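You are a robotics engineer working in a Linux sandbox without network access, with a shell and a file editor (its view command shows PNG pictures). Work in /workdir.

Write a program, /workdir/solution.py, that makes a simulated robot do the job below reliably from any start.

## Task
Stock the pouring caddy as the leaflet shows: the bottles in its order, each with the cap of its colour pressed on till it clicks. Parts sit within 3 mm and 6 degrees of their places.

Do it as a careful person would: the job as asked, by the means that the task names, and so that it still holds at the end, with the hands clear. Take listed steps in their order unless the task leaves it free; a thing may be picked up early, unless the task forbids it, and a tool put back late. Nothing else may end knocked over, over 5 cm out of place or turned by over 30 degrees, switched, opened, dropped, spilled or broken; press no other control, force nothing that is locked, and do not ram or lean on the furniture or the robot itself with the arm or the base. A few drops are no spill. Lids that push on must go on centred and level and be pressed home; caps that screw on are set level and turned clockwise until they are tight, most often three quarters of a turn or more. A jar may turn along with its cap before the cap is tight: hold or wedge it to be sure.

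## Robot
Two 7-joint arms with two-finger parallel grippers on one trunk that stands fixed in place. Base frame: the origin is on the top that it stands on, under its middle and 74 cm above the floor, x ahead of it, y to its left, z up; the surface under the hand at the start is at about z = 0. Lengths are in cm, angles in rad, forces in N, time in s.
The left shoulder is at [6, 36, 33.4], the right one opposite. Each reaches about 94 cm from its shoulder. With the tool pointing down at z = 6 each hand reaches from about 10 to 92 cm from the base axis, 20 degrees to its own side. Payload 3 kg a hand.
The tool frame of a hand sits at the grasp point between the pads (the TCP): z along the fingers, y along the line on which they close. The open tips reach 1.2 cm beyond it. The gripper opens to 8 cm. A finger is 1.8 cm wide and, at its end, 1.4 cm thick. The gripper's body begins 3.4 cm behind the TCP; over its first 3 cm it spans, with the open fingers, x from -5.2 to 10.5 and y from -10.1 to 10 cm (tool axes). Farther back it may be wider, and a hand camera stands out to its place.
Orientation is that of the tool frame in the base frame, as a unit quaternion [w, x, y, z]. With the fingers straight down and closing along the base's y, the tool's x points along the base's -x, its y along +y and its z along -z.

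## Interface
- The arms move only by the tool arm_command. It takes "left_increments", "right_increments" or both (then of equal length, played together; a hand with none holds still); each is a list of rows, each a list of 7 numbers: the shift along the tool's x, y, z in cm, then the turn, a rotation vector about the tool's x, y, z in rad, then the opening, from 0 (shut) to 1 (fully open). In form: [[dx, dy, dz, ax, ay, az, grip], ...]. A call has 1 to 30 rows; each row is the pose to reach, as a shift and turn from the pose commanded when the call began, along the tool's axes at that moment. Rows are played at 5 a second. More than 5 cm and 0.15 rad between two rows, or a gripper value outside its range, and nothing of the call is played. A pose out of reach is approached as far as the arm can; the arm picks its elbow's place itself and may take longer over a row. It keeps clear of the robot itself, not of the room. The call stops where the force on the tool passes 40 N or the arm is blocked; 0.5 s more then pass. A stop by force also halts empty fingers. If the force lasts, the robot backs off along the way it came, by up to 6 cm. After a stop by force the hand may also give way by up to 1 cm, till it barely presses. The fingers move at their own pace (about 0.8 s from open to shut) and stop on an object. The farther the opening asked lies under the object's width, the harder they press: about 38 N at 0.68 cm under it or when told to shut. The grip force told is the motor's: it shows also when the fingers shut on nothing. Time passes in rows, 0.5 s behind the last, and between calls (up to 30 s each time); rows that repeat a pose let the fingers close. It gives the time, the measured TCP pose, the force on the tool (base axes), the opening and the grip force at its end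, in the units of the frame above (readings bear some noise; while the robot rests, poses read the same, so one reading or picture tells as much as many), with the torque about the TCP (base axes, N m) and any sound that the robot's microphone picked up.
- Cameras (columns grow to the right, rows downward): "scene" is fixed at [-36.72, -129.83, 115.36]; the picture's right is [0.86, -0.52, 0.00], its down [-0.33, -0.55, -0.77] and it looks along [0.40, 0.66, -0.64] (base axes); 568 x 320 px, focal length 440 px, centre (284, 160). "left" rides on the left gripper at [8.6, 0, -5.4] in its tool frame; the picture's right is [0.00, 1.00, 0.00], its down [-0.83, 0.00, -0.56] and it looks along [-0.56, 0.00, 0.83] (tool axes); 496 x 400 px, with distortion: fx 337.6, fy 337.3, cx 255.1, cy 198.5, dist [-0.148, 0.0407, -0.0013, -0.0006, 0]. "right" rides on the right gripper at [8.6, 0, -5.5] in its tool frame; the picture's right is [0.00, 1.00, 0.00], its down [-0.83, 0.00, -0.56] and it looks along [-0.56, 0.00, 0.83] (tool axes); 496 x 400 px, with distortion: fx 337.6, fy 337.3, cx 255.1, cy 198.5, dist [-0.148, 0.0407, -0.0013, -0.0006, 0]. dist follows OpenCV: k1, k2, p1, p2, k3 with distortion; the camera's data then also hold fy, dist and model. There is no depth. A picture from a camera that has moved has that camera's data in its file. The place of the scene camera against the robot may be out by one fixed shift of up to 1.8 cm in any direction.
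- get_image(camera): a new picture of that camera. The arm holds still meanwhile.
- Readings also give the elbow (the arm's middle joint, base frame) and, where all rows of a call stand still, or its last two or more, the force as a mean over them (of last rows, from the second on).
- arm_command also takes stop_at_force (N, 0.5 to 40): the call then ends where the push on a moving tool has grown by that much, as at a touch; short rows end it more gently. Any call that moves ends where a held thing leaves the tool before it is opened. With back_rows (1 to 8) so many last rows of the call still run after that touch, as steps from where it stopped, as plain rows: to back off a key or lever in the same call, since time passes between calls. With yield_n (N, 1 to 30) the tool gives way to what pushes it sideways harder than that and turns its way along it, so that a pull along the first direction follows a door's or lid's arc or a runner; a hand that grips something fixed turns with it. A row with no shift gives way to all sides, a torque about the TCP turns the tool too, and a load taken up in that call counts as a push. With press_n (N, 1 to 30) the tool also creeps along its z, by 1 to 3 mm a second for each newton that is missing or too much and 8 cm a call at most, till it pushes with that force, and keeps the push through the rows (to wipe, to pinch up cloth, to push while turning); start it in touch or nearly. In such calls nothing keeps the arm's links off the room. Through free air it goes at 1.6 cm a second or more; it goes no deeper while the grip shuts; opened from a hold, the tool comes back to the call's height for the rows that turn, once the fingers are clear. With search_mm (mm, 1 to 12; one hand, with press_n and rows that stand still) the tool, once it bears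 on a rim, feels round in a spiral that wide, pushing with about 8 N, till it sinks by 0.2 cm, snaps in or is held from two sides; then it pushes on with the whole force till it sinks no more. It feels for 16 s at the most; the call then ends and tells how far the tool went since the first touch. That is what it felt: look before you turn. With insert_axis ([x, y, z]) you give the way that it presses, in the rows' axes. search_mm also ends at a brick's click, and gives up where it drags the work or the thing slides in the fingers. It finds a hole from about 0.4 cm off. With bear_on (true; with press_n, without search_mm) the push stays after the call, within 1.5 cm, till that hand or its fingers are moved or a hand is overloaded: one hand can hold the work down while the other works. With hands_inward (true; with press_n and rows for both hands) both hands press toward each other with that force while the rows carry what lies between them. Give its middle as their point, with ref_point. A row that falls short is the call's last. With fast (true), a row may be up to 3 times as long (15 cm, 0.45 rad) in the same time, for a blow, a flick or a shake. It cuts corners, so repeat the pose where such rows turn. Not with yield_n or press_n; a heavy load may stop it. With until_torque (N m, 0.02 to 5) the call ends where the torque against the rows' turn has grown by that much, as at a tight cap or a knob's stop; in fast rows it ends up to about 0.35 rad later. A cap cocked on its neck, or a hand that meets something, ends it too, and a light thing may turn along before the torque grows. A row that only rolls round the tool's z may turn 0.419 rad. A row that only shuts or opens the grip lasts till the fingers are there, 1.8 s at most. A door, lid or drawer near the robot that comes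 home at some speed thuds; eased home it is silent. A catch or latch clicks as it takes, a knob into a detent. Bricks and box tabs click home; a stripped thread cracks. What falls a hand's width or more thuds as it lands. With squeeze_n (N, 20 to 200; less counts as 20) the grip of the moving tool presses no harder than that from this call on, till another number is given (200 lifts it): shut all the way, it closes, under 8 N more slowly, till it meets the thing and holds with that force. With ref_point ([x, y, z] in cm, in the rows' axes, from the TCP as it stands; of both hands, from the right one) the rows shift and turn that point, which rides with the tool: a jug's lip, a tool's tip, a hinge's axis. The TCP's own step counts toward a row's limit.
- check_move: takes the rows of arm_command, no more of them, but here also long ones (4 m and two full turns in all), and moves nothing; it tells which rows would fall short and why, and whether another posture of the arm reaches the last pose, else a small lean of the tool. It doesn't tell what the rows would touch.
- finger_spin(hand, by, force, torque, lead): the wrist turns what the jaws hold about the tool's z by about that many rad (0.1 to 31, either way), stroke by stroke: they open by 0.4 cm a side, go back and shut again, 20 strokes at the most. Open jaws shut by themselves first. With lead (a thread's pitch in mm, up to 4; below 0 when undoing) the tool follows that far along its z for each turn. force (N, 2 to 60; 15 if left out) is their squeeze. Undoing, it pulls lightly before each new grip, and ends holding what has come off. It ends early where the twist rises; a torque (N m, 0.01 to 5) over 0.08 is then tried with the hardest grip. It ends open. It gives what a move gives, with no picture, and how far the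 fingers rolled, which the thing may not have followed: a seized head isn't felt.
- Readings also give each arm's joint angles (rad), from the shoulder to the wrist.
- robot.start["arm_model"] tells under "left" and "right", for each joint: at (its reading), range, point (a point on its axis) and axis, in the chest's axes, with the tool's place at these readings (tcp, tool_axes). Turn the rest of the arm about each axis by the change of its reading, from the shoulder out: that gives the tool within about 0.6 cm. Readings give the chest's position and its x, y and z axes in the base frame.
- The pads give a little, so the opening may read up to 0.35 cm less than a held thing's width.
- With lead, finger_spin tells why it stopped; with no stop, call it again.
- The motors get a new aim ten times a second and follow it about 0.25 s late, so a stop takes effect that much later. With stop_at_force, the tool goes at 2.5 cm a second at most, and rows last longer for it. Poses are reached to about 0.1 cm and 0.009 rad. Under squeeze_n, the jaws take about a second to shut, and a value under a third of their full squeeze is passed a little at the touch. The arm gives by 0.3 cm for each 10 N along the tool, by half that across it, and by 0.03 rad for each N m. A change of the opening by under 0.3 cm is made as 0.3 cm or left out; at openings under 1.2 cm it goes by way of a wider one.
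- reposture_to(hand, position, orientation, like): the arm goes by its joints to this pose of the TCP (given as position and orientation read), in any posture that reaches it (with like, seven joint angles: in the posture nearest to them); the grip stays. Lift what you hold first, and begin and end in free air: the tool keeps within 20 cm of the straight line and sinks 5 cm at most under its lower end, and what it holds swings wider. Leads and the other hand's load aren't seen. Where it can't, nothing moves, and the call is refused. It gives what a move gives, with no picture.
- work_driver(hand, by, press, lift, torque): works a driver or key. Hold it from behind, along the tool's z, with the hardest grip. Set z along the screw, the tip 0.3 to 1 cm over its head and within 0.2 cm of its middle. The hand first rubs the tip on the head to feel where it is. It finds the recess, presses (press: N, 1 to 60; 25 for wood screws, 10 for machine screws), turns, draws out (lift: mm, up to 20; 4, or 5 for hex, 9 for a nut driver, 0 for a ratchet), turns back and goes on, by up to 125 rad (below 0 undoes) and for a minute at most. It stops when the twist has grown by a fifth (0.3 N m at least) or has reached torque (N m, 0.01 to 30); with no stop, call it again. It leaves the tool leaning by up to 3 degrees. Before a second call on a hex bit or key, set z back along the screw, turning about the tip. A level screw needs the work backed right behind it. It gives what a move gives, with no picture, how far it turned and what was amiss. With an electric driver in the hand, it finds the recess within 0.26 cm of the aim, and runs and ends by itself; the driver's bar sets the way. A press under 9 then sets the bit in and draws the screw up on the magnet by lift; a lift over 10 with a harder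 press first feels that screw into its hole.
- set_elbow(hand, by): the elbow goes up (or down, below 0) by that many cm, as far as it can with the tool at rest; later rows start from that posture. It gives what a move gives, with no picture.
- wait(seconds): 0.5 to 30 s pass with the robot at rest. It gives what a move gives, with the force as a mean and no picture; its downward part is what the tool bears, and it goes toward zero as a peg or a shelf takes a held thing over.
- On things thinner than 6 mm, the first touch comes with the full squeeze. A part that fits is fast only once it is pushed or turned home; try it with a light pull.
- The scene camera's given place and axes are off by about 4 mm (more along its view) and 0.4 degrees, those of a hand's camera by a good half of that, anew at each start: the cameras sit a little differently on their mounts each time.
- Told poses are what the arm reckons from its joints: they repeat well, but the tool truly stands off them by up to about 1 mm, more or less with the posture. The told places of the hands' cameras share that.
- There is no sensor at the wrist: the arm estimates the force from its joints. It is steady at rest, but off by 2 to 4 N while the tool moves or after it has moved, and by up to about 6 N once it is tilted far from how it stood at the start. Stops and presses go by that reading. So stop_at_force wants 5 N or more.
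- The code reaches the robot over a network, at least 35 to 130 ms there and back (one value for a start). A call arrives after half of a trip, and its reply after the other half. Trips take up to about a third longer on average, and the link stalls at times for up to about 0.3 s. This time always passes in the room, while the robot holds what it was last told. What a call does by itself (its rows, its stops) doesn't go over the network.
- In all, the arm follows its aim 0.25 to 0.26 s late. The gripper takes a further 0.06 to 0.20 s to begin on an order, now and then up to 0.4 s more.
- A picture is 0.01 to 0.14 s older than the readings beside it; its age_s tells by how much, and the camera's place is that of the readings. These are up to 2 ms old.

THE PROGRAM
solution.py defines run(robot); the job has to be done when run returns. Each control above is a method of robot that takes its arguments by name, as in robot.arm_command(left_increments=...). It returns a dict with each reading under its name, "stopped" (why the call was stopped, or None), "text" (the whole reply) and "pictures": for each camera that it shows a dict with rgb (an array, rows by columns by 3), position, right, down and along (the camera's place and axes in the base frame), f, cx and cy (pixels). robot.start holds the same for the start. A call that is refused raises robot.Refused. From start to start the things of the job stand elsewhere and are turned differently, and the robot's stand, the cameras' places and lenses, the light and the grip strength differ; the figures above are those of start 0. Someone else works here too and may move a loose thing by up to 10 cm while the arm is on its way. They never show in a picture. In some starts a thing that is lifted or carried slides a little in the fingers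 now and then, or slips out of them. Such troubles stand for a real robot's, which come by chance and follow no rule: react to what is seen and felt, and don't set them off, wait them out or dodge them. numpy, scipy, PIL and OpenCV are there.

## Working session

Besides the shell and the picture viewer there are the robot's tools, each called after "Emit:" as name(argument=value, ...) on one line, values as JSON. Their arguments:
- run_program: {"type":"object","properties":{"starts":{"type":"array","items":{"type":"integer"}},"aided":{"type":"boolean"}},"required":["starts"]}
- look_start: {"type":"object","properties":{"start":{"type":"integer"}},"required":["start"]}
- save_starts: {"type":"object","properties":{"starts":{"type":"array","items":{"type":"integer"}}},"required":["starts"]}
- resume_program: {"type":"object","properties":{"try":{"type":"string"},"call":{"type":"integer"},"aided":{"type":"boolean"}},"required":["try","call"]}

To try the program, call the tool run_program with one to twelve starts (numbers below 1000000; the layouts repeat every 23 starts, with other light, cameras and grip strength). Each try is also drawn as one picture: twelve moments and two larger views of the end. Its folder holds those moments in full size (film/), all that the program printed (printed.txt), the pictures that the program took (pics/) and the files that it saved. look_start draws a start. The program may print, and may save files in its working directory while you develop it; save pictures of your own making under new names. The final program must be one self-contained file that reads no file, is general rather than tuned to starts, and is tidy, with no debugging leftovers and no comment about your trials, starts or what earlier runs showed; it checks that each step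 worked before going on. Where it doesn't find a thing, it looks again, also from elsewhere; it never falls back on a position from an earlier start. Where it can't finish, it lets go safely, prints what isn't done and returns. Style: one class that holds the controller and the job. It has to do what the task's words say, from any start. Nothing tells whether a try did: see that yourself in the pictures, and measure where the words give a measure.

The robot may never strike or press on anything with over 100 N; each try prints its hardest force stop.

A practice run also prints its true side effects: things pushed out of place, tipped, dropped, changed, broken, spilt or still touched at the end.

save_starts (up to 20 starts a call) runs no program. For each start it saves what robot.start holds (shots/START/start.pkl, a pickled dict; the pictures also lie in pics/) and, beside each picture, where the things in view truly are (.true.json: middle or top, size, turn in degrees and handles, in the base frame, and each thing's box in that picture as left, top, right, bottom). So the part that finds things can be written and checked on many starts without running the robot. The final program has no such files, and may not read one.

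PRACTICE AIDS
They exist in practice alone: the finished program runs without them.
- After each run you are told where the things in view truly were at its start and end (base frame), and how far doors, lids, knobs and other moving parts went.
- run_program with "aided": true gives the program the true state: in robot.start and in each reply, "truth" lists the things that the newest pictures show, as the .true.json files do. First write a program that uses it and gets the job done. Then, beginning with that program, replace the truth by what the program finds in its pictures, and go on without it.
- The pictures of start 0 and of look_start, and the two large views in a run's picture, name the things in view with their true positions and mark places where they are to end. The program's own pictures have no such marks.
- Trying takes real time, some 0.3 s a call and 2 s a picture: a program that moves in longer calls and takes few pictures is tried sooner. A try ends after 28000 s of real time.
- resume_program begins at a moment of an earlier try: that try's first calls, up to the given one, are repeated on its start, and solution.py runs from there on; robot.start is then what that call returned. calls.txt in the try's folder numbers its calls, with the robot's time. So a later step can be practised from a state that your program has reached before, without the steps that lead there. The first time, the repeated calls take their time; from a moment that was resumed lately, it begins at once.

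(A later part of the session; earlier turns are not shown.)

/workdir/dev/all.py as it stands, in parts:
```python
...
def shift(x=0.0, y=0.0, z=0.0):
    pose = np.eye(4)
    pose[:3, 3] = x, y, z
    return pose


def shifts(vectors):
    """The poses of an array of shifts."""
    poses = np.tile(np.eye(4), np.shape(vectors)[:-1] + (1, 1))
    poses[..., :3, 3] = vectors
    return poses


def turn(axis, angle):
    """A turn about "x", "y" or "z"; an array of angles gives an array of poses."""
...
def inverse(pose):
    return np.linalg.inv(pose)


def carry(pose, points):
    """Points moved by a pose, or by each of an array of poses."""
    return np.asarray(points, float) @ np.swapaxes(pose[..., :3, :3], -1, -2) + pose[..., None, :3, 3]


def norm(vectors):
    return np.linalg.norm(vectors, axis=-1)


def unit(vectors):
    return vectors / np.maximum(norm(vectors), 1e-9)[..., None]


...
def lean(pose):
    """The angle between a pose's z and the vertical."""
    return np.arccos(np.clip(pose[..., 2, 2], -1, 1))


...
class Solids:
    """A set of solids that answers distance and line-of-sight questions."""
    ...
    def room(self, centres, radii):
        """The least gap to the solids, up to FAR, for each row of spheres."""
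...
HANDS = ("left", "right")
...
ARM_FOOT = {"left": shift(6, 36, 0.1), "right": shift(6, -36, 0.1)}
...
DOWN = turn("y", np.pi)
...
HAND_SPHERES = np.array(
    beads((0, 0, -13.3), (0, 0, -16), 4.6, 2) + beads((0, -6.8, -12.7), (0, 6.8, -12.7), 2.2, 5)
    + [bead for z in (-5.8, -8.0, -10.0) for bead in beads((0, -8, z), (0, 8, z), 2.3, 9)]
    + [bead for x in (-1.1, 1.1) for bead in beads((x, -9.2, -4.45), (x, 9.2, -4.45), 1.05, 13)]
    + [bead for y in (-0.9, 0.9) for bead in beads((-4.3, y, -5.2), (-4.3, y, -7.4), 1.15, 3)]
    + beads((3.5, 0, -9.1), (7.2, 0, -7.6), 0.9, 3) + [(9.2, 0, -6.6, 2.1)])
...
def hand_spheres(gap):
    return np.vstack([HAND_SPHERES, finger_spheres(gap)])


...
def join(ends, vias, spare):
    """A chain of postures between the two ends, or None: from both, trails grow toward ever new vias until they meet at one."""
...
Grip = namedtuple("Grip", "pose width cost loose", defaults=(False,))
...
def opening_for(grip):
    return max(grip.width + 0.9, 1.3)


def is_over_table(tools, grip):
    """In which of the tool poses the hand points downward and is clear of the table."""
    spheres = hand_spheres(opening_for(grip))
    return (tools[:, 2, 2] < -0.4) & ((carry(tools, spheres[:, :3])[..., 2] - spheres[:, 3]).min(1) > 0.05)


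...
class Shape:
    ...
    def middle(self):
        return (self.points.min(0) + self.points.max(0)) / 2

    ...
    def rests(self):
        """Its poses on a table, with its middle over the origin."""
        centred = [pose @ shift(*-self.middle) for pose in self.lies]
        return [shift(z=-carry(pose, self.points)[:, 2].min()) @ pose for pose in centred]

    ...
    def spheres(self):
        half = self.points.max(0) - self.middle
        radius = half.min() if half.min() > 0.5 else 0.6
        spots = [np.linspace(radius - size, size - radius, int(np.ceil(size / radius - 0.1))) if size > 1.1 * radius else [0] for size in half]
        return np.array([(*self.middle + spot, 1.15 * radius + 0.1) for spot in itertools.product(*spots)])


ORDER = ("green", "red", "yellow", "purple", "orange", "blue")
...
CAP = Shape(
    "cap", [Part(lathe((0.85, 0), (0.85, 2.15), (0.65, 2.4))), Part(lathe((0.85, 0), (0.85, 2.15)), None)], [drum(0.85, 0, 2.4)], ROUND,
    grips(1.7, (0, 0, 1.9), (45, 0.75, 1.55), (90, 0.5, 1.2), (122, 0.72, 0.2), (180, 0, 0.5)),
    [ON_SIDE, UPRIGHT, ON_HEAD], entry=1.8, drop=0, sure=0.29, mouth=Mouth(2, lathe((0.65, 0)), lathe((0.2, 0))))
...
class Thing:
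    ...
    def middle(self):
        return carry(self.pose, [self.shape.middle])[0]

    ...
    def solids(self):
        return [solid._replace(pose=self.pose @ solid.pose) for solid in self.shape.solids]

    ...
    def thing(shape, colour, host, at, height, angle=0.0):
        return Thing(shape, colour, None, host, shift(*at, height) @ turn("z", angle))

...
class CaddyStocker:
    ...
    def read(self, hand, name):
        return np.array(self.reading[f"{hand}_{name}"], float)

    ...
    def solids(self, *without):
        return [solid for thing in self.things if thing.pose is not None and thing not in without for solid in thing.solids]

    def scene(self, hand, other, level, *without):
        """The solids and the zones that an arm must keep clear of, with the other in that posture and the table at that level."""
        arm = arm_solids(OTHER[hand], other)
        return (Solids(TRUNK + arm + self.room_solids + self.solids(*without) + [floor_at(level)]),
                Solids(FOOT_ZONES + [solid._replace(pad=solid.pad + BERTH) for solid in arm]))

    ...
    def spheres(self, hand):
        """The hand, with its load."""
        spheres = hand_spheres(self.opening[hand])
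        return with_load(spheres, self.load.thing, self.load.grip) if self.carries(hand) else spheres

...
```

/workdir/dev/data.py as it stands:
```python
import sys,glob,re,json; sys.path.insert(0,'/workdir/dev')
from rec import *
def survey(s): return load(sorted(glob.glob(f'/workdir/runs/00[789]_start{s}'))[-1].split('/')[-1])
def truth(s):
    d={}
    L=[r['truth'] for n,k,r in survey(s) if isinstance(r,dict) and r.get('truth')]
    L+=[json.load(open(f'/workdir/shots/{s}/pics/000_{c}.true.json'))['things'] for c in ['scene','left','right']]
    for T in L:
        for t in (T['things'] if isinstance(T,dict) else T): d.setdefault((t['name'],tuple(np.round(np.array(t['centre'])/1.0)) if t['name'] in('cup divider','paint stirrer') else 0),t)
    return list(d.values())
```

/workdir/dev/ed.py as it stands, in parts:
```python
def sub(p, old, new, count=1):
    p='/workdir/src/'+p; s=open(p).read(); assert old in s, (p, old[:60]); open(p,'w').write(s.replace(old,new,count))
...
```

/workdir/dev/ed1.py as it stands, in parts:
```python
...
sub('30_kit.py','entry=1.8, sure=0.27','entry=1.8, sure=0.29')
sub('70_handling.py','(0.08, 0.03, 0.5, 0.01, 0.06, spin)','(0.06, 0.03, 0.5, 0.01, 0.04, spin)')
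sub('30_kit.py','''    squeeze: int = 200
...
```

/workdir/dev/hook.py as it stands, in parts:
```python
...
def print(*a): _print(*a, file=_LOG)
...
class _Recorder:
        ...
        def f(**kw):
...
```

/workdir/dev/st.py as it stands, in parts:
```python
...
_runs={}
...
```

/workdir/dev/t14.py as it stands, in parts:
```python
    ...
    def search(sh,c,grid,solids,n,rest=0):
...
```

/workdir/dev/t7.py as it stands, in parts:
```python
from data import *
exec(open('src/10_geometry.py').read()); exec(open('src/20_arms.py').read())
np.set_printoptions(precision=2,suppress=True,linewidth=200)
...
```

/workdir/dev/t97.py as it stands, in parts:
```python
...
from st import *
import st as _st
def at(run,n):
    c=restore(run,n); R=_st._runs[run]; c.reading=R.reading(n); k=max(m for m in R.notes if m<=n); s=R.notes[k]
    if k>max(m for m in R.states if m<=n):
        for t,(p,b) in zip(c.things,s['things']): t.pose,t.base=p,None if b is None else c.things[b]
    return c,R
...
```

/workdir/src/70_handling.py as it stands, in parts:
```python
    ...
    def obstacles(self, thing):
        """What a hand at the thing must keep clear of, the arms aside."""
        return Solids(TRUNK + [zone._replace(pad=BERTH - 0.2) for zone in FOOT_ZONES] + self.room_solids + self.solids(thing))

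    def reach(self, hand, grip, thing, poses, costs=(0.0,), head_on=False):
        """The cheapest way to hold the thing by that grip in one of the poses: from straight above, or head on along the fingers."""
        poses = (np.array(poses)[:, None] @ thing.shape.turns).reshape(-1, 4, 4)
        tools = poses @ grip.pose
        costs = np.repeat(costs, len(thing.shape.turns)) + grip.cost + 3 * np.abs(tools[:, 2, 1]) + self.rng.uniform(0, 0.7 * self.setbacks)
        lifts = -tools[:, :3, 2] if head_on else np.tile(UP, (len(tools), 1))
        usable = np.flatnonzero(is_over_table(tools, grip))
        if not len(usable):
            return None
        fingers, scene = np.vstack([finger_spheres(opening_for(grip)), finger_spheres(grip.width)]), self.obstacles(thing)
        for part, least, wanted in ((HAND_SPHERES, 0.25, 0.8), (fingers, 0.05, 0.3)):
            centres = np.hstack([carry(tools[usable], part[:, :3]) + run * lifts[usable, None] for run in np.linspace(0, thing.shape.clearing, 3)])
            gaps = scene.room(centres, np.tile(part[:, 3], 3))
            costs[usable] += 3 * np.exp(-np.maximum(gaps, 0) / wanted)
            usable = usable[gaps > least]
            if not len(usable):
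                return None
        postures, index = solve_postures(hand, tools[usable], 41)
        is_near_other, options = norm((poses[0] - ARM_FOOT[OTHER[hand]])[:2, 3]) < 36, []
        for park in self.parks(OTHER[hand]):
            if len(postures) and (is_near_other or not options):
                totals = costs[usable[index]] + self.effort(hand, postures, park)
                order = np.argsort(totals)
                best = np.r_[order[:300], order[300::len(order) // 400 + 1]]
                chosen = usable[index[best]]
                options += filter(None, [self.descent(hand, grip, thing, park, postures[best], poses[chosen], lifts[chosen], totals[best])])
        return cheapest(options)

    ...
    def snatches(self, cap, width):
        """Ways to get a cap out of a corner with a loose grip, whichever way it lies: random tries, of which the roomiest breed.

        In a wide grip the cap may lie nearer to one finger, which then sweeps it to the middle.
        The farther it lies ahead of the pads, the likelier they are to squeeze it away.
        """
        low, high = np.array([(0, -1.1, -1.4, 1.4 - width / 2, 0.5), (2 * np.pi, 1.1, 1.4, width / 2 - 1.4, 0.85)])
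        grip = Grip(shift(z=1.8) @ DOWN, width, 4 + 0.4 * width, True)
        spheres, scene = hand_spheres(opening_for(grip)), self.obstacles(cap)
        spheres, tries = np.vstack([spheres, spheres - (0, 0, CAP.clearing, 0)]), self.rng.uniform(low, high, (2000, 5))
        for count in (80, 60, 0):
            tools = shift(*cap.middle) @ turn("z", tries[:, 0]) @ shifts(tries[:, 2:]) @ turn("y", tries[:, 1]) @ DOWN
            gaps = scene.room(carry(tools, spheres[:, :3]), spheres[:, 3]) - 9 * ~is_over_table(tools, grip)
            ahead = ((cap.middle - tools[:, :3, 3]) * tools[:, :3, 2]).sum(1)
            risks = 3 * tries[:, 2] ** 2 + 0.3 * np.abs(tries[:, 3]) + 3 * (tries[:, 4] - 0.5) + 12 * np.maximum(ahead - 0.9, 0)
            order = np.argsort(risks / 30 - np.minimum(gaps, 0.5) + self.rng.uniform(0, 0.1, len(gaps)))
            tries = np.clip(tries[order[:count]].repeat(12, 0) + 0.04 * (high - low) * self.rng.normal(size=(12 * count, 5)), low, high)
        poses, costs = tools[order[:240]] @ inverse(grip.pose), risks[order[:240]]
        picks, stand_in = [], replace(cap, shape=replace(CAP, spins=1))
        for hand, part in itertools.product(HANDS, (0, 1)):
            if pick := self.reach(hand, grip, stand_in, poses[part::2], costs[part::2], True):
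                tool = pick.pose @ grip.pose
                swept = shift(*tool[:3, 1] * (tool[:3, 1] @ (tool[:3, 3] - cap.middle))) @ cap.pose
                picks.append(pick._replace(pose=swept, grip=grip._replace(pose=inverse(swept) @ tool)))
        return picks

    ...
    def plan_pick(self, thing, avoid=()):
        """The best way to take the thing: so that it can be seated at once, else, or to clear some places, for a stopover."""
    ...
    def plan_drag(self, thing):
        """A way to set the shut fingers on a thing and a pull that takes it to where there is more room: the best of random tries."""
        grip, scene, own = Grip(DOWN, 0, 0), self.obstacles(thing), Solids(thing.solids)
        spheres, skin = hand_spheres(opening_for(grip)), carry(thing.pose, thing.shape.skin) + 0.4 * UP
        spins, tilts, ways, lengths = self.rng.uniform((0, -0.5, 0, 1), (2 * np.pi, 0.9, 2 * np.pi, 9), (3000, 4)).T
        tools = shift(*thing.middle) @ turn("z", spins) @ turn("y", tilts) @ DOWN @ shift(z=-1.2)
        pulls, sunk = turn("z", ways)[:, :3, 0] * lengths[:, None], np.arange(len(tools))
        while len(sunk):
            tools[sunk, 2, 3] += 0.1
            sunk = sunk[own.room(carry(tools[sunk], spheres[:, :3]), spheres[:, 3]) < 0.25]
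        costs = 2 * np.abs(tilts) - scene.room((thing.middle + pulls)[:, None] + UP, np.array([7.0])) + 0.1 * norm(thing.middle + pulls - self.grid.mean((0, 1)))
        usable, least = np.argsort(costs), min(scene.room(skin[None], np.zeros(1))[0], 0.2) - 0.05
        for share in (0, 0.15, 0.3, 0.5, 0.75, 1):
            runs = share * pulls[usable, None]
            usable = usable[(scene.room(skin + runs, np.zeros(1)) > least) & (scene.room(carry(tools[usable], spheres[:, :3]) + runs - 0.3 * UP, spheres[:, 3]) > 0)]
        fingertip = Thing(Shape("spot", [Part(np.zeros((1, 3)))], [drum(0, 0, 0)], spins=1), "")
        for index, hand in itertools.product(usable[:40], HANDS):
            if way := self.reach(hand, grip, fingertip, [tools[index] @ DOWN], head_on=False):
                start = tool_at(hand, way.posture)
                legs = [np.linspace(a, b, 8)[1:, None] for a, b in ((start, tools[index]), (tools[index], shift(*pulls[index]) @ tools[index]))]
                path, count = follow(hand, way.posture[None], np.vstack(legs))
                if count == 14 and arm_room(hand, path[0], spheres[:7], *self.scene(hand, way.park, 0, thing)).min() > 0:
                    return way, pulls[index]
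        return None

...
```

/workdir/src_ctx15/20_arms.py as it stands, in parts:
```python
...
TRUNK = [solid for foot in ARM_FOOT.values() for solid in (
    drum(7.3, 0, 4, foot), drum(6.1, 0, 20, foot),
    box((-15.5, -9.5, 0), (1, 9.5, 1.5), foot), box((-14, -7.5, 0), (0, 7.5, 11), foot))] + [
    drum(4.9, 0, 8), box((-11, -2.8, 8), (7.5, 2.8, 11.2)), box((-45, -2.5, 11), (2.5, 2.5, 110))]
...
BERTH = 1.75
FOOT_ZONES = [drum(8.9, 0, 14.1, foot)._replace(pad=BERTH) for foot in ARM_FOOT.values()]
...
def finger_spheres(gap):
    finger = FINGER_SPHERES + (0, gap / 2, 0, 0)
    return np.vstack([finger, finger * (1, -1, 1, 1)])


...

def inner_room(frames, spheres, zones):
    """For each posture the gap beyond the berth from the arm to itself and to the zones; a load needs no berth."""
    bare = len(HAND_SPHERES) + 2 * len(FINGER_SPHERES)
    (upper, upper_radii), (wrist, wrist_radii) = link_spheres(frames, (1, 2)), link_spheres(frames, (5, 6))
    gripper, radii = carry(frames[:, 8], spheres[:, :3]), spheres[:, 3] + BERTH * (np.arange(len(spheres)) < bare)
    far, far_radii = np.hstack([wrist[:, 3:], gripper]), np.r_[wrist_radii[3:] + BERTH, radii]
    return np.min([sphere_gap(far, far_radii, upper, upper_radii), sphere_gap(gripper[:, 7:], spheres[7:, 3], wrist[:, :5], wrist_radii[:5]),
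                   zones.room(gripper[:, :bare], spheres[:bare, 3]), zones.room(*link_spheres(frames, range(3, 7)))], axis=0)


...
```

```bash
cd /workdir/dev; export OMP_NUM_THREADS=1 OPENBLAS_NUM_THREADS=1; grep -v "^CHK" ../runs/031_start85/log.txt | tr '\n' ';' | cut -c1-400; echo; cat > t102.py <<'E'
from lib import *
import re
def pose(az, r, z, tilt, yaw): return ARM_FOOT['right'] @ shift(z=-0.1) @ turn("z", np.radians(az)) @ shift(r, 0, z) @ turn("z", np.radians(yaw)) @ turn("y", np.radians(tilt if abs(yaw) < 90 else -tilt)) @ DOWN
rs=np.r_[21, np.arange(18, 9.3, -0.3)][:30]; S=hand_spheres(3.68); n=len(HAND_SPHERES)
for l in open('/workdir/runs/031_start85/log.txt'):
    if not l.startswith('CHK'): continue
    az,yaw,tilt=map(int,l.split()[1:4]); m=re.search(r'row ([\d, ]+)\(row (\d+): ([^;]*); short by ([\d.]+)',l)
    if not m: print(l[:80]); continue
    rows=[int(x) for x in m.group(1).split(',')]; k=rows[-1]
    while k-1 in rows: k-=1
    T=pose(az,rs[k-1]+0.15,1.6,tilt,yaw); P=carry(T,S[:,:3]); g=norm(P[:,:2]-(6,-36))-S[:,3]; g[P[:,2]-S[:,3]>15.8]=99
    print(az,yaw,tilt,'r %.1f'%(rs[k-1]+.15),'cam %.1f body %.1f %s fing %.1f'%(g[n-1],g[:n-1].min(),S[g[:n-1].argmin(),:3].round(0),g[n:].min()),m.group(3)[-16:] if int(m.group(2))==k else '?')
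E
python3 t102.py | tr -s ' ' | paste - - | column -t -s$'\t'
```

```text
none 0 -25;none 0 130;none 40 130;none 75 25;none 75 50;none 75 130;none -40 130;
bash: column: command not found
```

```bash
cd /workdir/dev; export OMP_NUM_THREADS=1 OPENBLAS_NUM_THREADS=1; python3 t102.py | tr -s ' ' | sed 's/the robot.s body/B/; s/\. / /g' | paste - -
```

```text
0 0 35 r 14.8 cam 9.0 body 12.4 [ 7 0 -8.] fing 13.7 B	0 0 45 r 13.0 cam 9.1 body 12.4 [ 7 0 -8.] fing 11.9 B
0 0 52 r 11.8 cam 9.3 body 12.5 [ 7 0 -8.] fing 10.7 B	0 25 35 r 14.8 cam 9.5 body 12.6 [ 7 0 -8.] fing 12.6 B
0 25 45 r 13.3 cam 9.6 body 12.7 [ 7 0 -8.] fing 11.1 B	0 25 52 r 12.1 cam 9.6 body 12.7 [ 7 0 -8.] fing 9.9 B
0 50 35 r 14.5 cam 10.4 body 10.1 [ 1 9 -4.] fing 11.5 B	0 50 45 r 13.6 cam 10.4 body 10.2 [ 1 9 -4.] fing 10.6 B
0 50 52 r 13.3 cam 11.0 body 10.4 [ 1 9 -4.] fing 10.3 B	0 180 15 r 18.1 cam 26.6 body 14.2 [-4 -1 -5.] fing 17.2 at the shoulder)
0 180 25 r 16.3 cam 25.4 body 13.5 [-4 -1 -5.] fing 15.3 at the shoulder)	0 180 33 r 13.0 cam 22.3 body 11.2 [-4 -1 -5.] fing 12.0 at the shoulder)
0 155 15 r 18.1 cam 26.0 body 14.1 [-4 1 -5.] fing 16.1 at the shoulder)	0 155 25 r 14.8 cam 23.3 body 11.8 [-4 1 -5.] fing 12.7 at the shoulder)
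0 155 33 r 12.1 cam 20.8 body 9.9 [-4 1 -5.] fing 10.0 at the shoulder)	0 -155 15 r 21.1 cam 29.0 body 17.1 [-4 -1 -5.] fing 19.1 B
0 -155 25 r 16.9 cam 25.3 body 13.9 [-4 -1 -5.] fing 14.8 B	0 -155 33 r 13.9 cam 22.6 body 11.7 [-4 -1 -5.] fing 11.8 B
40 0 35 r 15.1 cam 9.3 body 12.7 [ 7 0 -8.] fing 14.0 B	40 0 45 r 13.3 cam 9.4 body 12.7 [ 7 0 -8.] fing 12.2 B
40 0 52 r 12.1 cam 9.6 body 12.8 [ 7 0 -8.] fing 11.0 B	40 25 35 r 15.1 cam 9.8 body 12.9 [ 7 0 -8.] fing 12.9 B
40 25 45 r 13.6 cam 9.9 body 13.0 [ 7 0 -8.] fing 11.4 B	40 25 52 r 12.4 cam 9.9 body 13.0 [ 7 0 -8.] fing 10.2 B
40 -25 35 r 15.1 cam 9.8 body 12.9 [ 7 0 -8.] fing 12.9 B	40 -25 45 r 13.6 cam 9.9 body 13.0 [ 7 0 -8.] fing 11.4 B
40 -25 52 r 12.4 cam 9.9 body 13.0 [ 7 0 -8.] fing 10.2 B	40 50 35 r 14.2 cam 10.1 body 9.9 [ 1 9 -4.] fing 11.2 B
40 50 45 r 13.6 cam 10.4 body 10.2 [ 1 9 -4.] fing 10.6 B	40 50 52 r 13.3 cam 11.0 body 10.4 [ 1 9 -4.] fing 10.3 B
40 180 15 r 18.1 cam 26.6 body 14.2 [-4 1 -5.] fing 17.2 at the shoulder)	40 180 25 r 16.3 cam 25.4 body 13.5 [-4 -1 -5.] fing 15.3 at the shoulder)
40 180 33 r 13.0 cam 22.3 body 11.2 [-4 1 -5.] fing 12.0 at the shoulder)	40 155 15 r 18.1 cam 26.0 body 14.1 [-4 1 -5.] fing 16.1 at the shoulder)
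40 155 25 r 14.8 cam 23.3 body 11.8 [-4 1 -5.] fing 12.7 at the shoulder)	40 155 33 r 12.4 cam 21.1 body 10.2 [-4 1 -5.] fing 10.3 B
40 -155 15 r 21.1 cam 29.0 body 17.1 [-4 -1 -5.] fing 19.1 B	40 -155 25 r 16.9 cam 25.3 body 13.9 [-4 -1 -5.] fing 14.8 B
40 -155 33 r 13.9 cam 22.6 body 11.7 [-4 -1 -5.] fing 11.8 B	75 0 35 r 15.1 cam 9.3 body 12.7 [ 7 0 -8.] fing 14.0 B
75 0 45 r 13.3 cam 9.4 body 12.7 [ 7 0 -8.] fing 12.2 B	75 0 52 r 12.1 cam 9.6 body 12.8 [ 7 0 -8.] fing 11.0 B
75 -25 35 r 15.1 cam 9.8 body 12.9 [ 7 0 -8.] fing 12.9 B	75 -25 45 r 13.6 cam 9.9 body 13.0 [ 7 0 -8.] fing 11.4 B
75 -25 52 r 12.4 cam 9.9 body 13.0 [ 7 0 -8.] fing 10.2 B	75 180 15 r 21.1 cam 29.6 body 17.2 [-4 -1 -5.] fing 20.2 B
75 180 25 r 16.3 cam 25.4 body 13.5 [-4 -1 -5.] fing 15.3 at the shoulder)	75 180 33 r 13.0 cam 22.3 body 11.2 [-4 -1 -5.] fing 12.0 at the shoulder)
75 155 15 r 21.1 cam 29.0 body 17.1 [-4 1 -5.] fing 19.1 B	75 155 25 r 15.1 cam 23.6 body 12.1 [-4 1 -5.] fing 13.0 at the shoulder)
75 155 33 r 12.4 cam 21.1 body 10.2 [-4 1 -5.] fing 10.3 B	75 -155 15 r 21.1 cam 29.0 body 17.1 [-4 -1 -5.] fing 19.1 B
75 -155 25 r 18.1 cam 26.5 body 15.1 [-4 -1 -5.] fing 16.0 at the shoulder)	75 -155 33 r 14.8 cam 23.5 body 12.6 [-4 -1 -5.] fing 12.6 at the shoulder)
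-40 0 35 r 14.2 cam 8.4 body 11.8 [ 7 0 -8.] fing 13.1 B	-40 0 45 r 12.4 cam 8.5 body 11.8 [ 7 0 -8.] fing 11.3 B
-40 0 52 r 11.2 cam 8.7 body 11.9 [ 7 0 -8.] fing 10.1 B	-40 25 35 r 14.2 cam 8.9 body 12.0 [ 7 0 -8.] fing 12.0 B
-40 25 45 r 12.7 cam 9.0 body 12.1 [ 7 0 -8.] fing 10.5 B	-40 25 52 r 11.8 cam 9.3 body 12.4 [ 7 0 -8.] fing 9.6 B
-40 -25 35 r 14.2 cam 8.9 body 12.0 [ 7 0 -8.] fing 12.0 B	-40 -25 45 r 12.7 cam 9.0 body 12.1 [ 7 0 -8.] fing 10.5 B
-40 -25 52 r 11.5 cam 9.0 body 12.1 [ 7 0 -8.] fing 9.3 B	-40 50 35 r 13.9 cam 9.8 body 9.7 [ 1 9 -4.] fing 10.9 B
-40 50 45 r 13.0 cam 9.9 body 9.7 [ 1 9 -4.] fing 10.0 B	-40 50 52 r 12.7 cam 10.4 body 10.0 [ 1 9 -4.] fing 9.7 B
-40 180 15 r 21.1 cam 29.6 body 17.2 [-4 1 -5.] fing 20.2 at the shoulder)	-40 180 25 r 16.3 cam 25.4 body 13.5 [-4 1 -5.] fing 15.3 at the shoulder)
-40 180 33 r 13.0 cam 22.3 body 11.2 [-4 -1 -5.] fing 12.0 at the shoulder)	-40 155 15 r 18.1 cam 26.0 body 14.1 [-4 1 -5.] fing 16.1 at the shoulder)
-40 155 25 r 15.1 cam 23.6 body 12.1 [-4 1 -5.] fing 13.0 at the shoulder)	-40 155 33 r 12.1 cam 20.8 body 9.9 [-4 1 -5.] fing 10.0 at the shoulder)
-40 -155 15 r 21.1 cam 29.0 body 17.1 [-4 -1 -5.] fing 19.1 B	-40 -155 25 r 16.9 cam 25.3 body 13.9 [-4 -1 -5.] fing 14.8 B
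-40 -155 33 r 13.9 cam 22.6 body 11.7 [-4 -1 -5.] fing 11.8 B	
```

```bash
cd /workdir; cat > /tmp/e.py <<'E'
from ed import *
sub('20_arms.py','''def inner_room(frames, spheres, zones):''','''def guarded(spheres):
    """The radii with which the robot reckons for its berth: the camera, far out along x, is slimmer than its sphere."""
    return spheres[:, 3] - 0.9 * (spheres[:, 0] > 9)


def hand_room(tools, spheres, solids):
    """For each tool pose the gap from the spheres to the solids and, with a little grace, to the zones round the feet."""
    centres = carry(tools, spheres[:, :3])
    return np.minimum(solids.room(centres, spheres[:, 3]), Solids(FOOT_ZONES).room(centres, guarded(spheres)) + 0.2)


def inner_room(frames, spheres, zones):''')
sub('20_arms.py','zones.room(gripper[:, :bare], spheres[:bare, 3])','zones.room(gripper[:, :bare], guarded(spheres[:bare]))')
sub('70_handling.py','''        """What a hand at the thing must keep clear of, the arms aside."""
        return Solids(TRUNK + [zone._replace(pad=BERTH - 0.2) for zone in FOOT_ZONES] + self.room_solids + self.solids(thing))
''','''        """The solids that a hand at the thing must keep clear of, the arms aside."""
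        return TRUNK + self.room_solids + self.solids(thing)
''')
sub('70_handling.py','''finger_spheres(grip.width)]), self.obstacles(thing)''','''finger_spheres(grip.width)]), Solids(self.obstacles(thing))''')
sub('70_handling.py','''            centres = np.hstack([carry(tools[usable], part[:, :3]) + run * lifts[usable, None] for run in np.linspace(0, thing.shape.clearing, 3)])
            gaps = scene.room(centres, np.tile(part[:, 3], 3))
''','''            runs = np.linspace(0, thing.shape.clearing, 3)
            gaps = np.min([hand_room(shifts(run * lifts[usable]) @ tools[usable], part, scene) for run in runs], axis=0)
''')
sub('70_handling.py','''        In a wide grip the cap may lie nearer to one finger, which then sweeps it to the middle.
''','''        In a wide grip the cap may lie nearer to one finger, which then sweeps it to the middle; lying askew, it rolls off.
''')
sub('70_handling.py','''spheres, scene = hand_spheres(opening_for(grip)), self.obstacles(cap)''','''spheres, scene = hand_spheres(opening_for(grip)), Solids(self.obstacles(cap))''')
sub('70_handling.py','''            gaps = scene.room(carry(tools, spheres[:, :3]), spheres[:, 3]) - 9 * ~is_over_table(tools, grip)
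''','''            gaps = hand_room(tools, spheres, scene) - 9 * ~is_over_table(tools, grip)
''')
sub('70_handling.py','''            risks = 3 * tries[:, 2] ** 2 + 0.3 * np.abs(tries[:, 3]) + 3 * (tries[:, 4] - 0.5) + 12 * np.maximum(ahead - 0.9, 0)
''','''            skew, sweep = np.sin(2 * np.arccos(np.abs(tools[:, :3, 1] @ cap.pose[:3, 2]).clip(0, 1))), np.abs(tries[:, 3])
            risks = 3 * tries[:, 2] ** 2 + 3 * (tries[:, 4] - 0.5) + 12 * np.maximum(ahead - 0.9, 0) + 0.3 * sweep + (1 + 4 * sweep) * skew
''')
sub('70_handling.py','''grip, scene, own = Grip(DOWN, 0, 0), self.obstacles(thing), Solids(thing.solids)''','''grip, scene, own = Grip(DOWN, 0, 0), Solids(self.obstacles(thing) + FOOT_ZONES), Solids(thing.solids)''')
E
cd dev; PYTHONPATH=.:$PYTHONPATH python3 /tmp/e.py; grep -n "obstacles" ../src/*.py | cut -c1-120; cat > t103.py <<'E'
"near-foot caps: planned snatch geometry"
from t97 import *
import st as _st
def desc(c,cap):
    t=time.time(); p=c.plan_pick(cap)
    if not p: return f'none {time.time()-t:.0f}s'
    T=p.pose@p.grip.pose; loc=carry(inverse(T),[cap.middle])[0]; ang=np.degrees(np.arccos(abs(T[:3,1]@cap.pose[:3,2])))
    return f"{p.hand[0]} lean {np.degrees(lean(T@DOWN)):.0f} w{p.grip.width} c{p.cost:.1f} loc {loc} ang {ang:.0f} {time.time()-t:.0f}s"
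if __name__=='__main__':
  for run,n,i in (('030_start85',534,11),('030_start85',582,11),('030_start91',0,7),('030_start91',0,8),('030_start91',0,11),('029_start69',0,7),('029_start69',0,8),('029_start73',0,11),('029_start72',0,9)):
    if not n: n=int(re.search(r'\[(\d+)\] pick '+ORDER[i-6]+' cap',open(f'/workdir/runs/{run}/log.txt').read()).group(1))
    c,R=at(run,n); cap=c.stock[i]
    print(run,n,cap,cap.middle[:2],'r %.1f'%min(norm(cap.middle[:2]-f[:2,3]) for f in ARM_FOOT.values()))
    for k in range(2): print('    ',desc(c,cap))
    _st._runs.clear()
E
sed -i 's/^import st as _st$/import st as _st, re/' t103.py; export OMP_NUM_THREADS=1 OPENBLAS_NUM_THREADS=1; python3 t103.py
```

```text
../src/70_handling.py:3:    def obstacles(self, thing):
../src/70_handling.py:16:        fingers, scene = np.vstack([finger_spheres(opening_for(grip)), finger_spheres(grip.widt
../src/70_handling.py:76:        spheres, scene = hand_spheres(opening_for(grip)), Solids(self.obstacles(cap))
../src/70_handling.py:163:        grip, scene, own = Grip(DOWN, 0, 0), Solids(self.obstacles(thing) + FOOT_ZONES), Solid
030_start85 534 blue cap [ 16.89 -40.62] r 11.8
     r lean 53 w2.8 c13.6 loc [-0.21 -0.    1.01] ang 79 3s
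     r lean 53 w5.0 c14.1 loc [-0.33 -0.72  0.79] ang 84 4sTraceback (most recent call last):
  File "/workdir/dev/t103.py", line 13, in <module>
    print(run,n,cap,cap.middle[:2],'r %.1f'%min(norm(cap.middle[:2]-f[:2,3]) for f in ARM_FOOT.values()))
                    ^^^^^^^^^^
  File "/workdir/dev/all.py", line 632, in middle
    return carry(self.pose, [self.shape.middle])[0]
           ~~~~~^^^^^^^^^^^^^^^^^^^^^^^^^^^^^^^^
  File "/workdir/dev/all.py", line 64, in carry
    return np.asarray(points, float) @ np.swapaxes(pose[..., :3, :3], -1, -2) + pose[..., None, :3, 3]
                                                   ~~~~^^^^^^^^^^^^^
TypeError: 'NoneType' object is not subscriptable
```

```bash
cd /workdir/dev; sed -i "s/('030_start85',582,11)/('030_start85',581,11)/" t103.py; export OMP_NUM_THREADS=1 OPENBLAS_NUM_THREADS=1; python3 t103.py & cat > t104.py <<'E'
from t103 import *
c,R=at('030_start85',534); cap=c.stock[11]; rng=np.random.default_rng(1)
for t in c.stock:
    if t.base is None and t is not cap: t.pose=None
out=[]
for r in (10.5,11,11.5,12,13):
    for k in range(6):
        az=rng.uniform(-1.0,1.9); h=HANDS[k%2]; a=rng.uniform(0,6.28)
        p=ARM_FOOT[h][:2,3]+r*np.array([np.cos(az),np.sin(az)*(1 if h=='right' else -1)])
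        cap.pose=shift(*p)@turn('z',a)@CAP.rests[0]
        rad=np.degrees(np.arccos(abs(unit(p-ARM_FOOT[h][:2,3])@cap.pose[:2,2])))
        out.append(f"r{r} {h[0]} az{np.degrees(az):.0f} rad{rad:.0f}: {desc(c,cap)}")
print('\n'.join(out))
E
python3 t104.py > /tmp/o.txt; wait; cat /tmp/o.txt
```

```text
030_start85 534 blue cap [ 16.89 -40.62] r 11.8
     r lean 53 w2.8 c13.6 loc [-0.21 -0.    1.01] ang 79 3s
     r lean 53 w5.0 c14.1 loc [-0.33 -0.72  0.79] ang 84 5s
030_start85 581 blue cap [ 16.48 -37.29] r 10.6
     none 3s
     r lean 54 w7.1 c27.2 loc [0.13 0.16 1.59] ang 89 5s
030_start91 305 red cap [ 9.12 23.82] r 12.6
     l lean 50 w2.8 c13.7 loc [-0.19 -0.    0.85] ang 55 2s
     l lean 51 w2.8 c13.2 loc [-0.2   0.    0.81] ang 54 2s
030_start91 369 yellow cap [16.99 43.15] r 13.1
     l lean 27 w2.8 c23.4 loc [-0.23 -0.    1.  ] ang 49 4s
     l lean 14 w7.1 c26.4 loc [-1.04  2.08  0.9 ] ang 77 5s
030_start91 549 blue cap [12.84 48.08] r 13.9
     l lean 52 w2.8 c13.1 loc [-0.87  0.    0.17] ang 19 3s
     l lean 52 w5.0 c11.4 loc [-0.57 -0.08  0.62] ang 26 4s
029_start69 283 red cap [ 17.46 -36.91] r 11.5
     none 4s
     none 4s
029_start69 382 yellow cap [ 14.6  -46.31] r 13.4
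     r lean 50 w2.8 c10.1 loc [-0.35  0.    0.81] ang 81 3s
     r lean 52 w2.8 c9.7 loc [-0.17  0.    0.8 ] ang 81 3s
029_start73 496 blue cap [14.85 24.1 ] r 14.8
     r lean 37 w5.0 c11.9 loc [-0.5   1.06  0.59] ang 89 6s
     r lean 36 w5.0 c11.6 loc [-0.51  0.71  0.59] ang 85 6s
029_start72 392 purple cap [15.91 24.09] r 15.5
     r lean 35 w5.0 c13.4 loc [-0.69  0.93  0.41] ang 4 9s
     r lean 34 w5.0 c12.7 loc [-0.61  0.36  0.59] ang 11 7s
r10.5 l az28 rad10: none 3s
r10.5 r az-33 rad15: none 3s
r10.5 l az-5 rad33: none 3s
r10.5 r az80 rad67: none 3s
r10.5 l az34 rad44: none 3s
r10.5 r az68 rad54: none 3s
r11 l az-3 rad79: l lean 54 w5.0 c21.8 loc [-0.06 -0.6   1.27] ang 16 5s
r11 r az-7 rad10: r lean 53 w2.8 c21.2 loc [0.04 0.   1.39] ang 80 6s
r11 l az-35 rad70: l lean 54 w7.1 c23.9 loc [-0.05  1.03  1.33] ang 14 4s
r11 r az-23 rad62: r lean 53 w5.0 c25.8 loc [0.29 0.15 1.53] ang 16 4s
r11 l az67 rad12: l lean 54 w5.0 c22.8 loc [0.07 0.5  1.4 ] ang 77 6s
r11 r az23 rad30: l lean 53 w2.8 c22.3 loc [ 0.2  -0.    1.37] ang 61 5s
r11.5 l az102 rad3: r lean 32 w5.0 c28.3 loc [-0.62  0.67  1.36] ang 89 10s
r11.5 r az33 rad67: l lean 53 w5.0 c16.0 loc [-0.12 -0.29  1.04] ang 20 6s
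r11.5 l az-31 rad42: l lean 53 w7.1 c16.5 loc [-0.23  0.13  1.05] ang 49 4s
r11.5 r az28 rad13: l lean 54 w2.8 c13.6 loc [-0.19  0.    0.98] ang 73 2s
r11.5 l az46 rad34: r lean 54 w2.8 c15.2 loc [-0.26  0.    1.02] ang 63 5s
r11.5 r az45 rad74: l lean 53 w5.0 c16.1 loc [-0.17 -0.36  1.04] ang 17 6s
r12 l az-51 rad41: l lean 54 w5.0 c12.2 loc [-0.52  0.07  0.62] ang 52 4s
r12 r az19 rad3: l lean 32 w1.7 c8.8 loc [-0.47  0.    1.14] ang 90 2s
r12 l az49 rad4: l lean 52 w2.8 c11.2 loc [-0.24  0.    0.9 ] ang 89 3s
r12 r az41 rad52: l lean 51 w2.8 c14.5 loc [-0.12  0.    0.88] ang 55 6s
r12 l az82 rad86: l lean 54 w2.8 c13.4 loc [-0.57  0.    0.58] ang 5 3s
r12 r az28 rad63: l lean 52 w2.8 c12.6 loc [-0.24  0.    0.81] ang 12 3s
r13 l az-33 rad82: l lean 52 w2.8 c10.1 loc [-0.25  0.    0.68] ang 2 3s
r13 r az56 rad47: r lean 53 w2.8 c11.0 loc [-0.44 -0.    0.68] ang 72 3s
r13 l az-25 rad83: l lean 53 w2.8 c10.0 loc [-0.37 -0.    0.69] ang 2 2s
r13 r az-26 rad55: r lean 54 w2.8 c11.3 loc [-0.68 -0.    0.5 ] ang 61 4s
r13 l az85 rad35: l lean 54 w2.8 c10.0 loc [-0.51 -0.    0.68] ang 76 3s
r13 r az88 rad81: l lean 54 w2.8 c12.0 loc [-0.44  0.    0.74] ang 17 3s
```

```bash
cd /workdir; ls; ls runs | tail -8; wc -l src/*.py; cat dev/t103.py; cat dev/t97.py
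```

```text
dev
pics
runs
shots
show.py
solution.py
src
src_ctx10
src_ctx11
src_ctx12
src_ctx13
src_ctx14
src_ctx15
src_ctx5
src_ctx6
src_ctx7
src_ctx8
src_ctx9
start0
030_start85
030_start86
030_start87
030_start88
030_start89
030_start90
030_start91
031_start85
   159 src/10_geometry.py
   227 src/20_arms.py
   278 src/30_kit.py
   388 src/40_vision.py
   242 src/50_motion.py
   305 src/60_seeing.py
   421 src/70_handling.py
   113 src/80_job.py
  2133 total
"near-foot caps: planned snatch geometry"
from t97 import *
import st as _st, re
def desc(c,cap):
    t=time.time(); p=c.plan_pick(cap)
    if not p: return f'none {time.time()-t:.0f}s'
    T=p.pose@p.grip.pose; loc=carry(inverse(T),[cap.middle])[0]; ang=np.degrees(np.arccos(abs(T[:3,1]@cap.pose[:3,2])))
    return f"{p.hand[0]} lean {np.degrees(lean(T@DOWN)):.0f} w{p.grip.width} c{p.cost:.1f} loc {loc} ang {ang:.0f} {time.time()-t:.0f}s"
if __name__=='__main__':
  for run,n,i in (('030_start85',534,11),('030_start85',581,11),('030_start91',0,7),('030_start91',0,8),('030_start91',0,11),('029_start69',0,7),('029_start69',0,8),('029_start73',0,11),('029_start72',0,9)):
    if not n: n=int(re.search(r'\[(\d+)\] pick '+ORDER[i-6]+' cap',open(f'/workdir/runs/{run}/log.txt').read()).group(1))
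    c,R=at(run,n); cap=c.stock[i]
    print(run,n,cap,cap.middle[:2],'r %.1f'%min(norm(cap.middle[:2]-f[:2,3]) for f in ARM_FOOT.values()))
    for k in range(2): print('    ',desc(c,cap))
    _st._runs.clear()
"route failures: t97.py"
from st import *
import st as _st
def at(run,n):
    c=restore(run,n); R=_st._runs[run]; c.reading=R.reading(n); k=max(m for m in R.notes if m<=n); s=R.notes[k]
    if k>max(m for m in R.states if m<=n):
        for t,(p,b) in zip(c.things,s['things']): t.pose,t.base=p,None if b is None else c.things[b]
    return c,R
def hold(c,idx,hand,R,n):
    k=min(m for m in R.notes if m>n and R.notes[m]['load']); l=R.notes[k]['load']; c.load=Load(c.things[l[0]],l[1],Grip(*l[2])); c.load.thing.pose=None; c.opening[hand]=0
def explain(c,hand,goal):
    start=c.posture(hand); sp=c.spheres(hand); sc=c.scene(hand,c.posture(OTHER[hand]),0)
    print('start',start,'other',c.posture(OTHER[hand]))
    path=np.linspace(start,goal,13); F=link_frames(hand,path)
    print('outer',outer_room(F,sp,sc[0]).round(1)); print('inner',(2*inner_room(F,sp,sc[1])).round(1)); print('floor',arm_room(hand,path,sp,Solids([floor_at(CRUISE-1.5)])).round(1))
    print('tcp',F[:,8,:3,3].round(0).tolist())
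if __name__=='__main__':
    c,R=at('029_start71',644); explain(c,'left',np.array([0.86,-0.33,-0.37,2.76,-0.13,1.04,0.09]))
    print([ (s.pose[:3,3].round(0),s.half.round(0)) for s in c.room_solids])
    c,R=at('029_start78',924); hold(c,17,'left',R,924); explain(c,'left',np.array([0.51,0.19,-1.47,2.72,-2.69,-0.45,1.31]))
```

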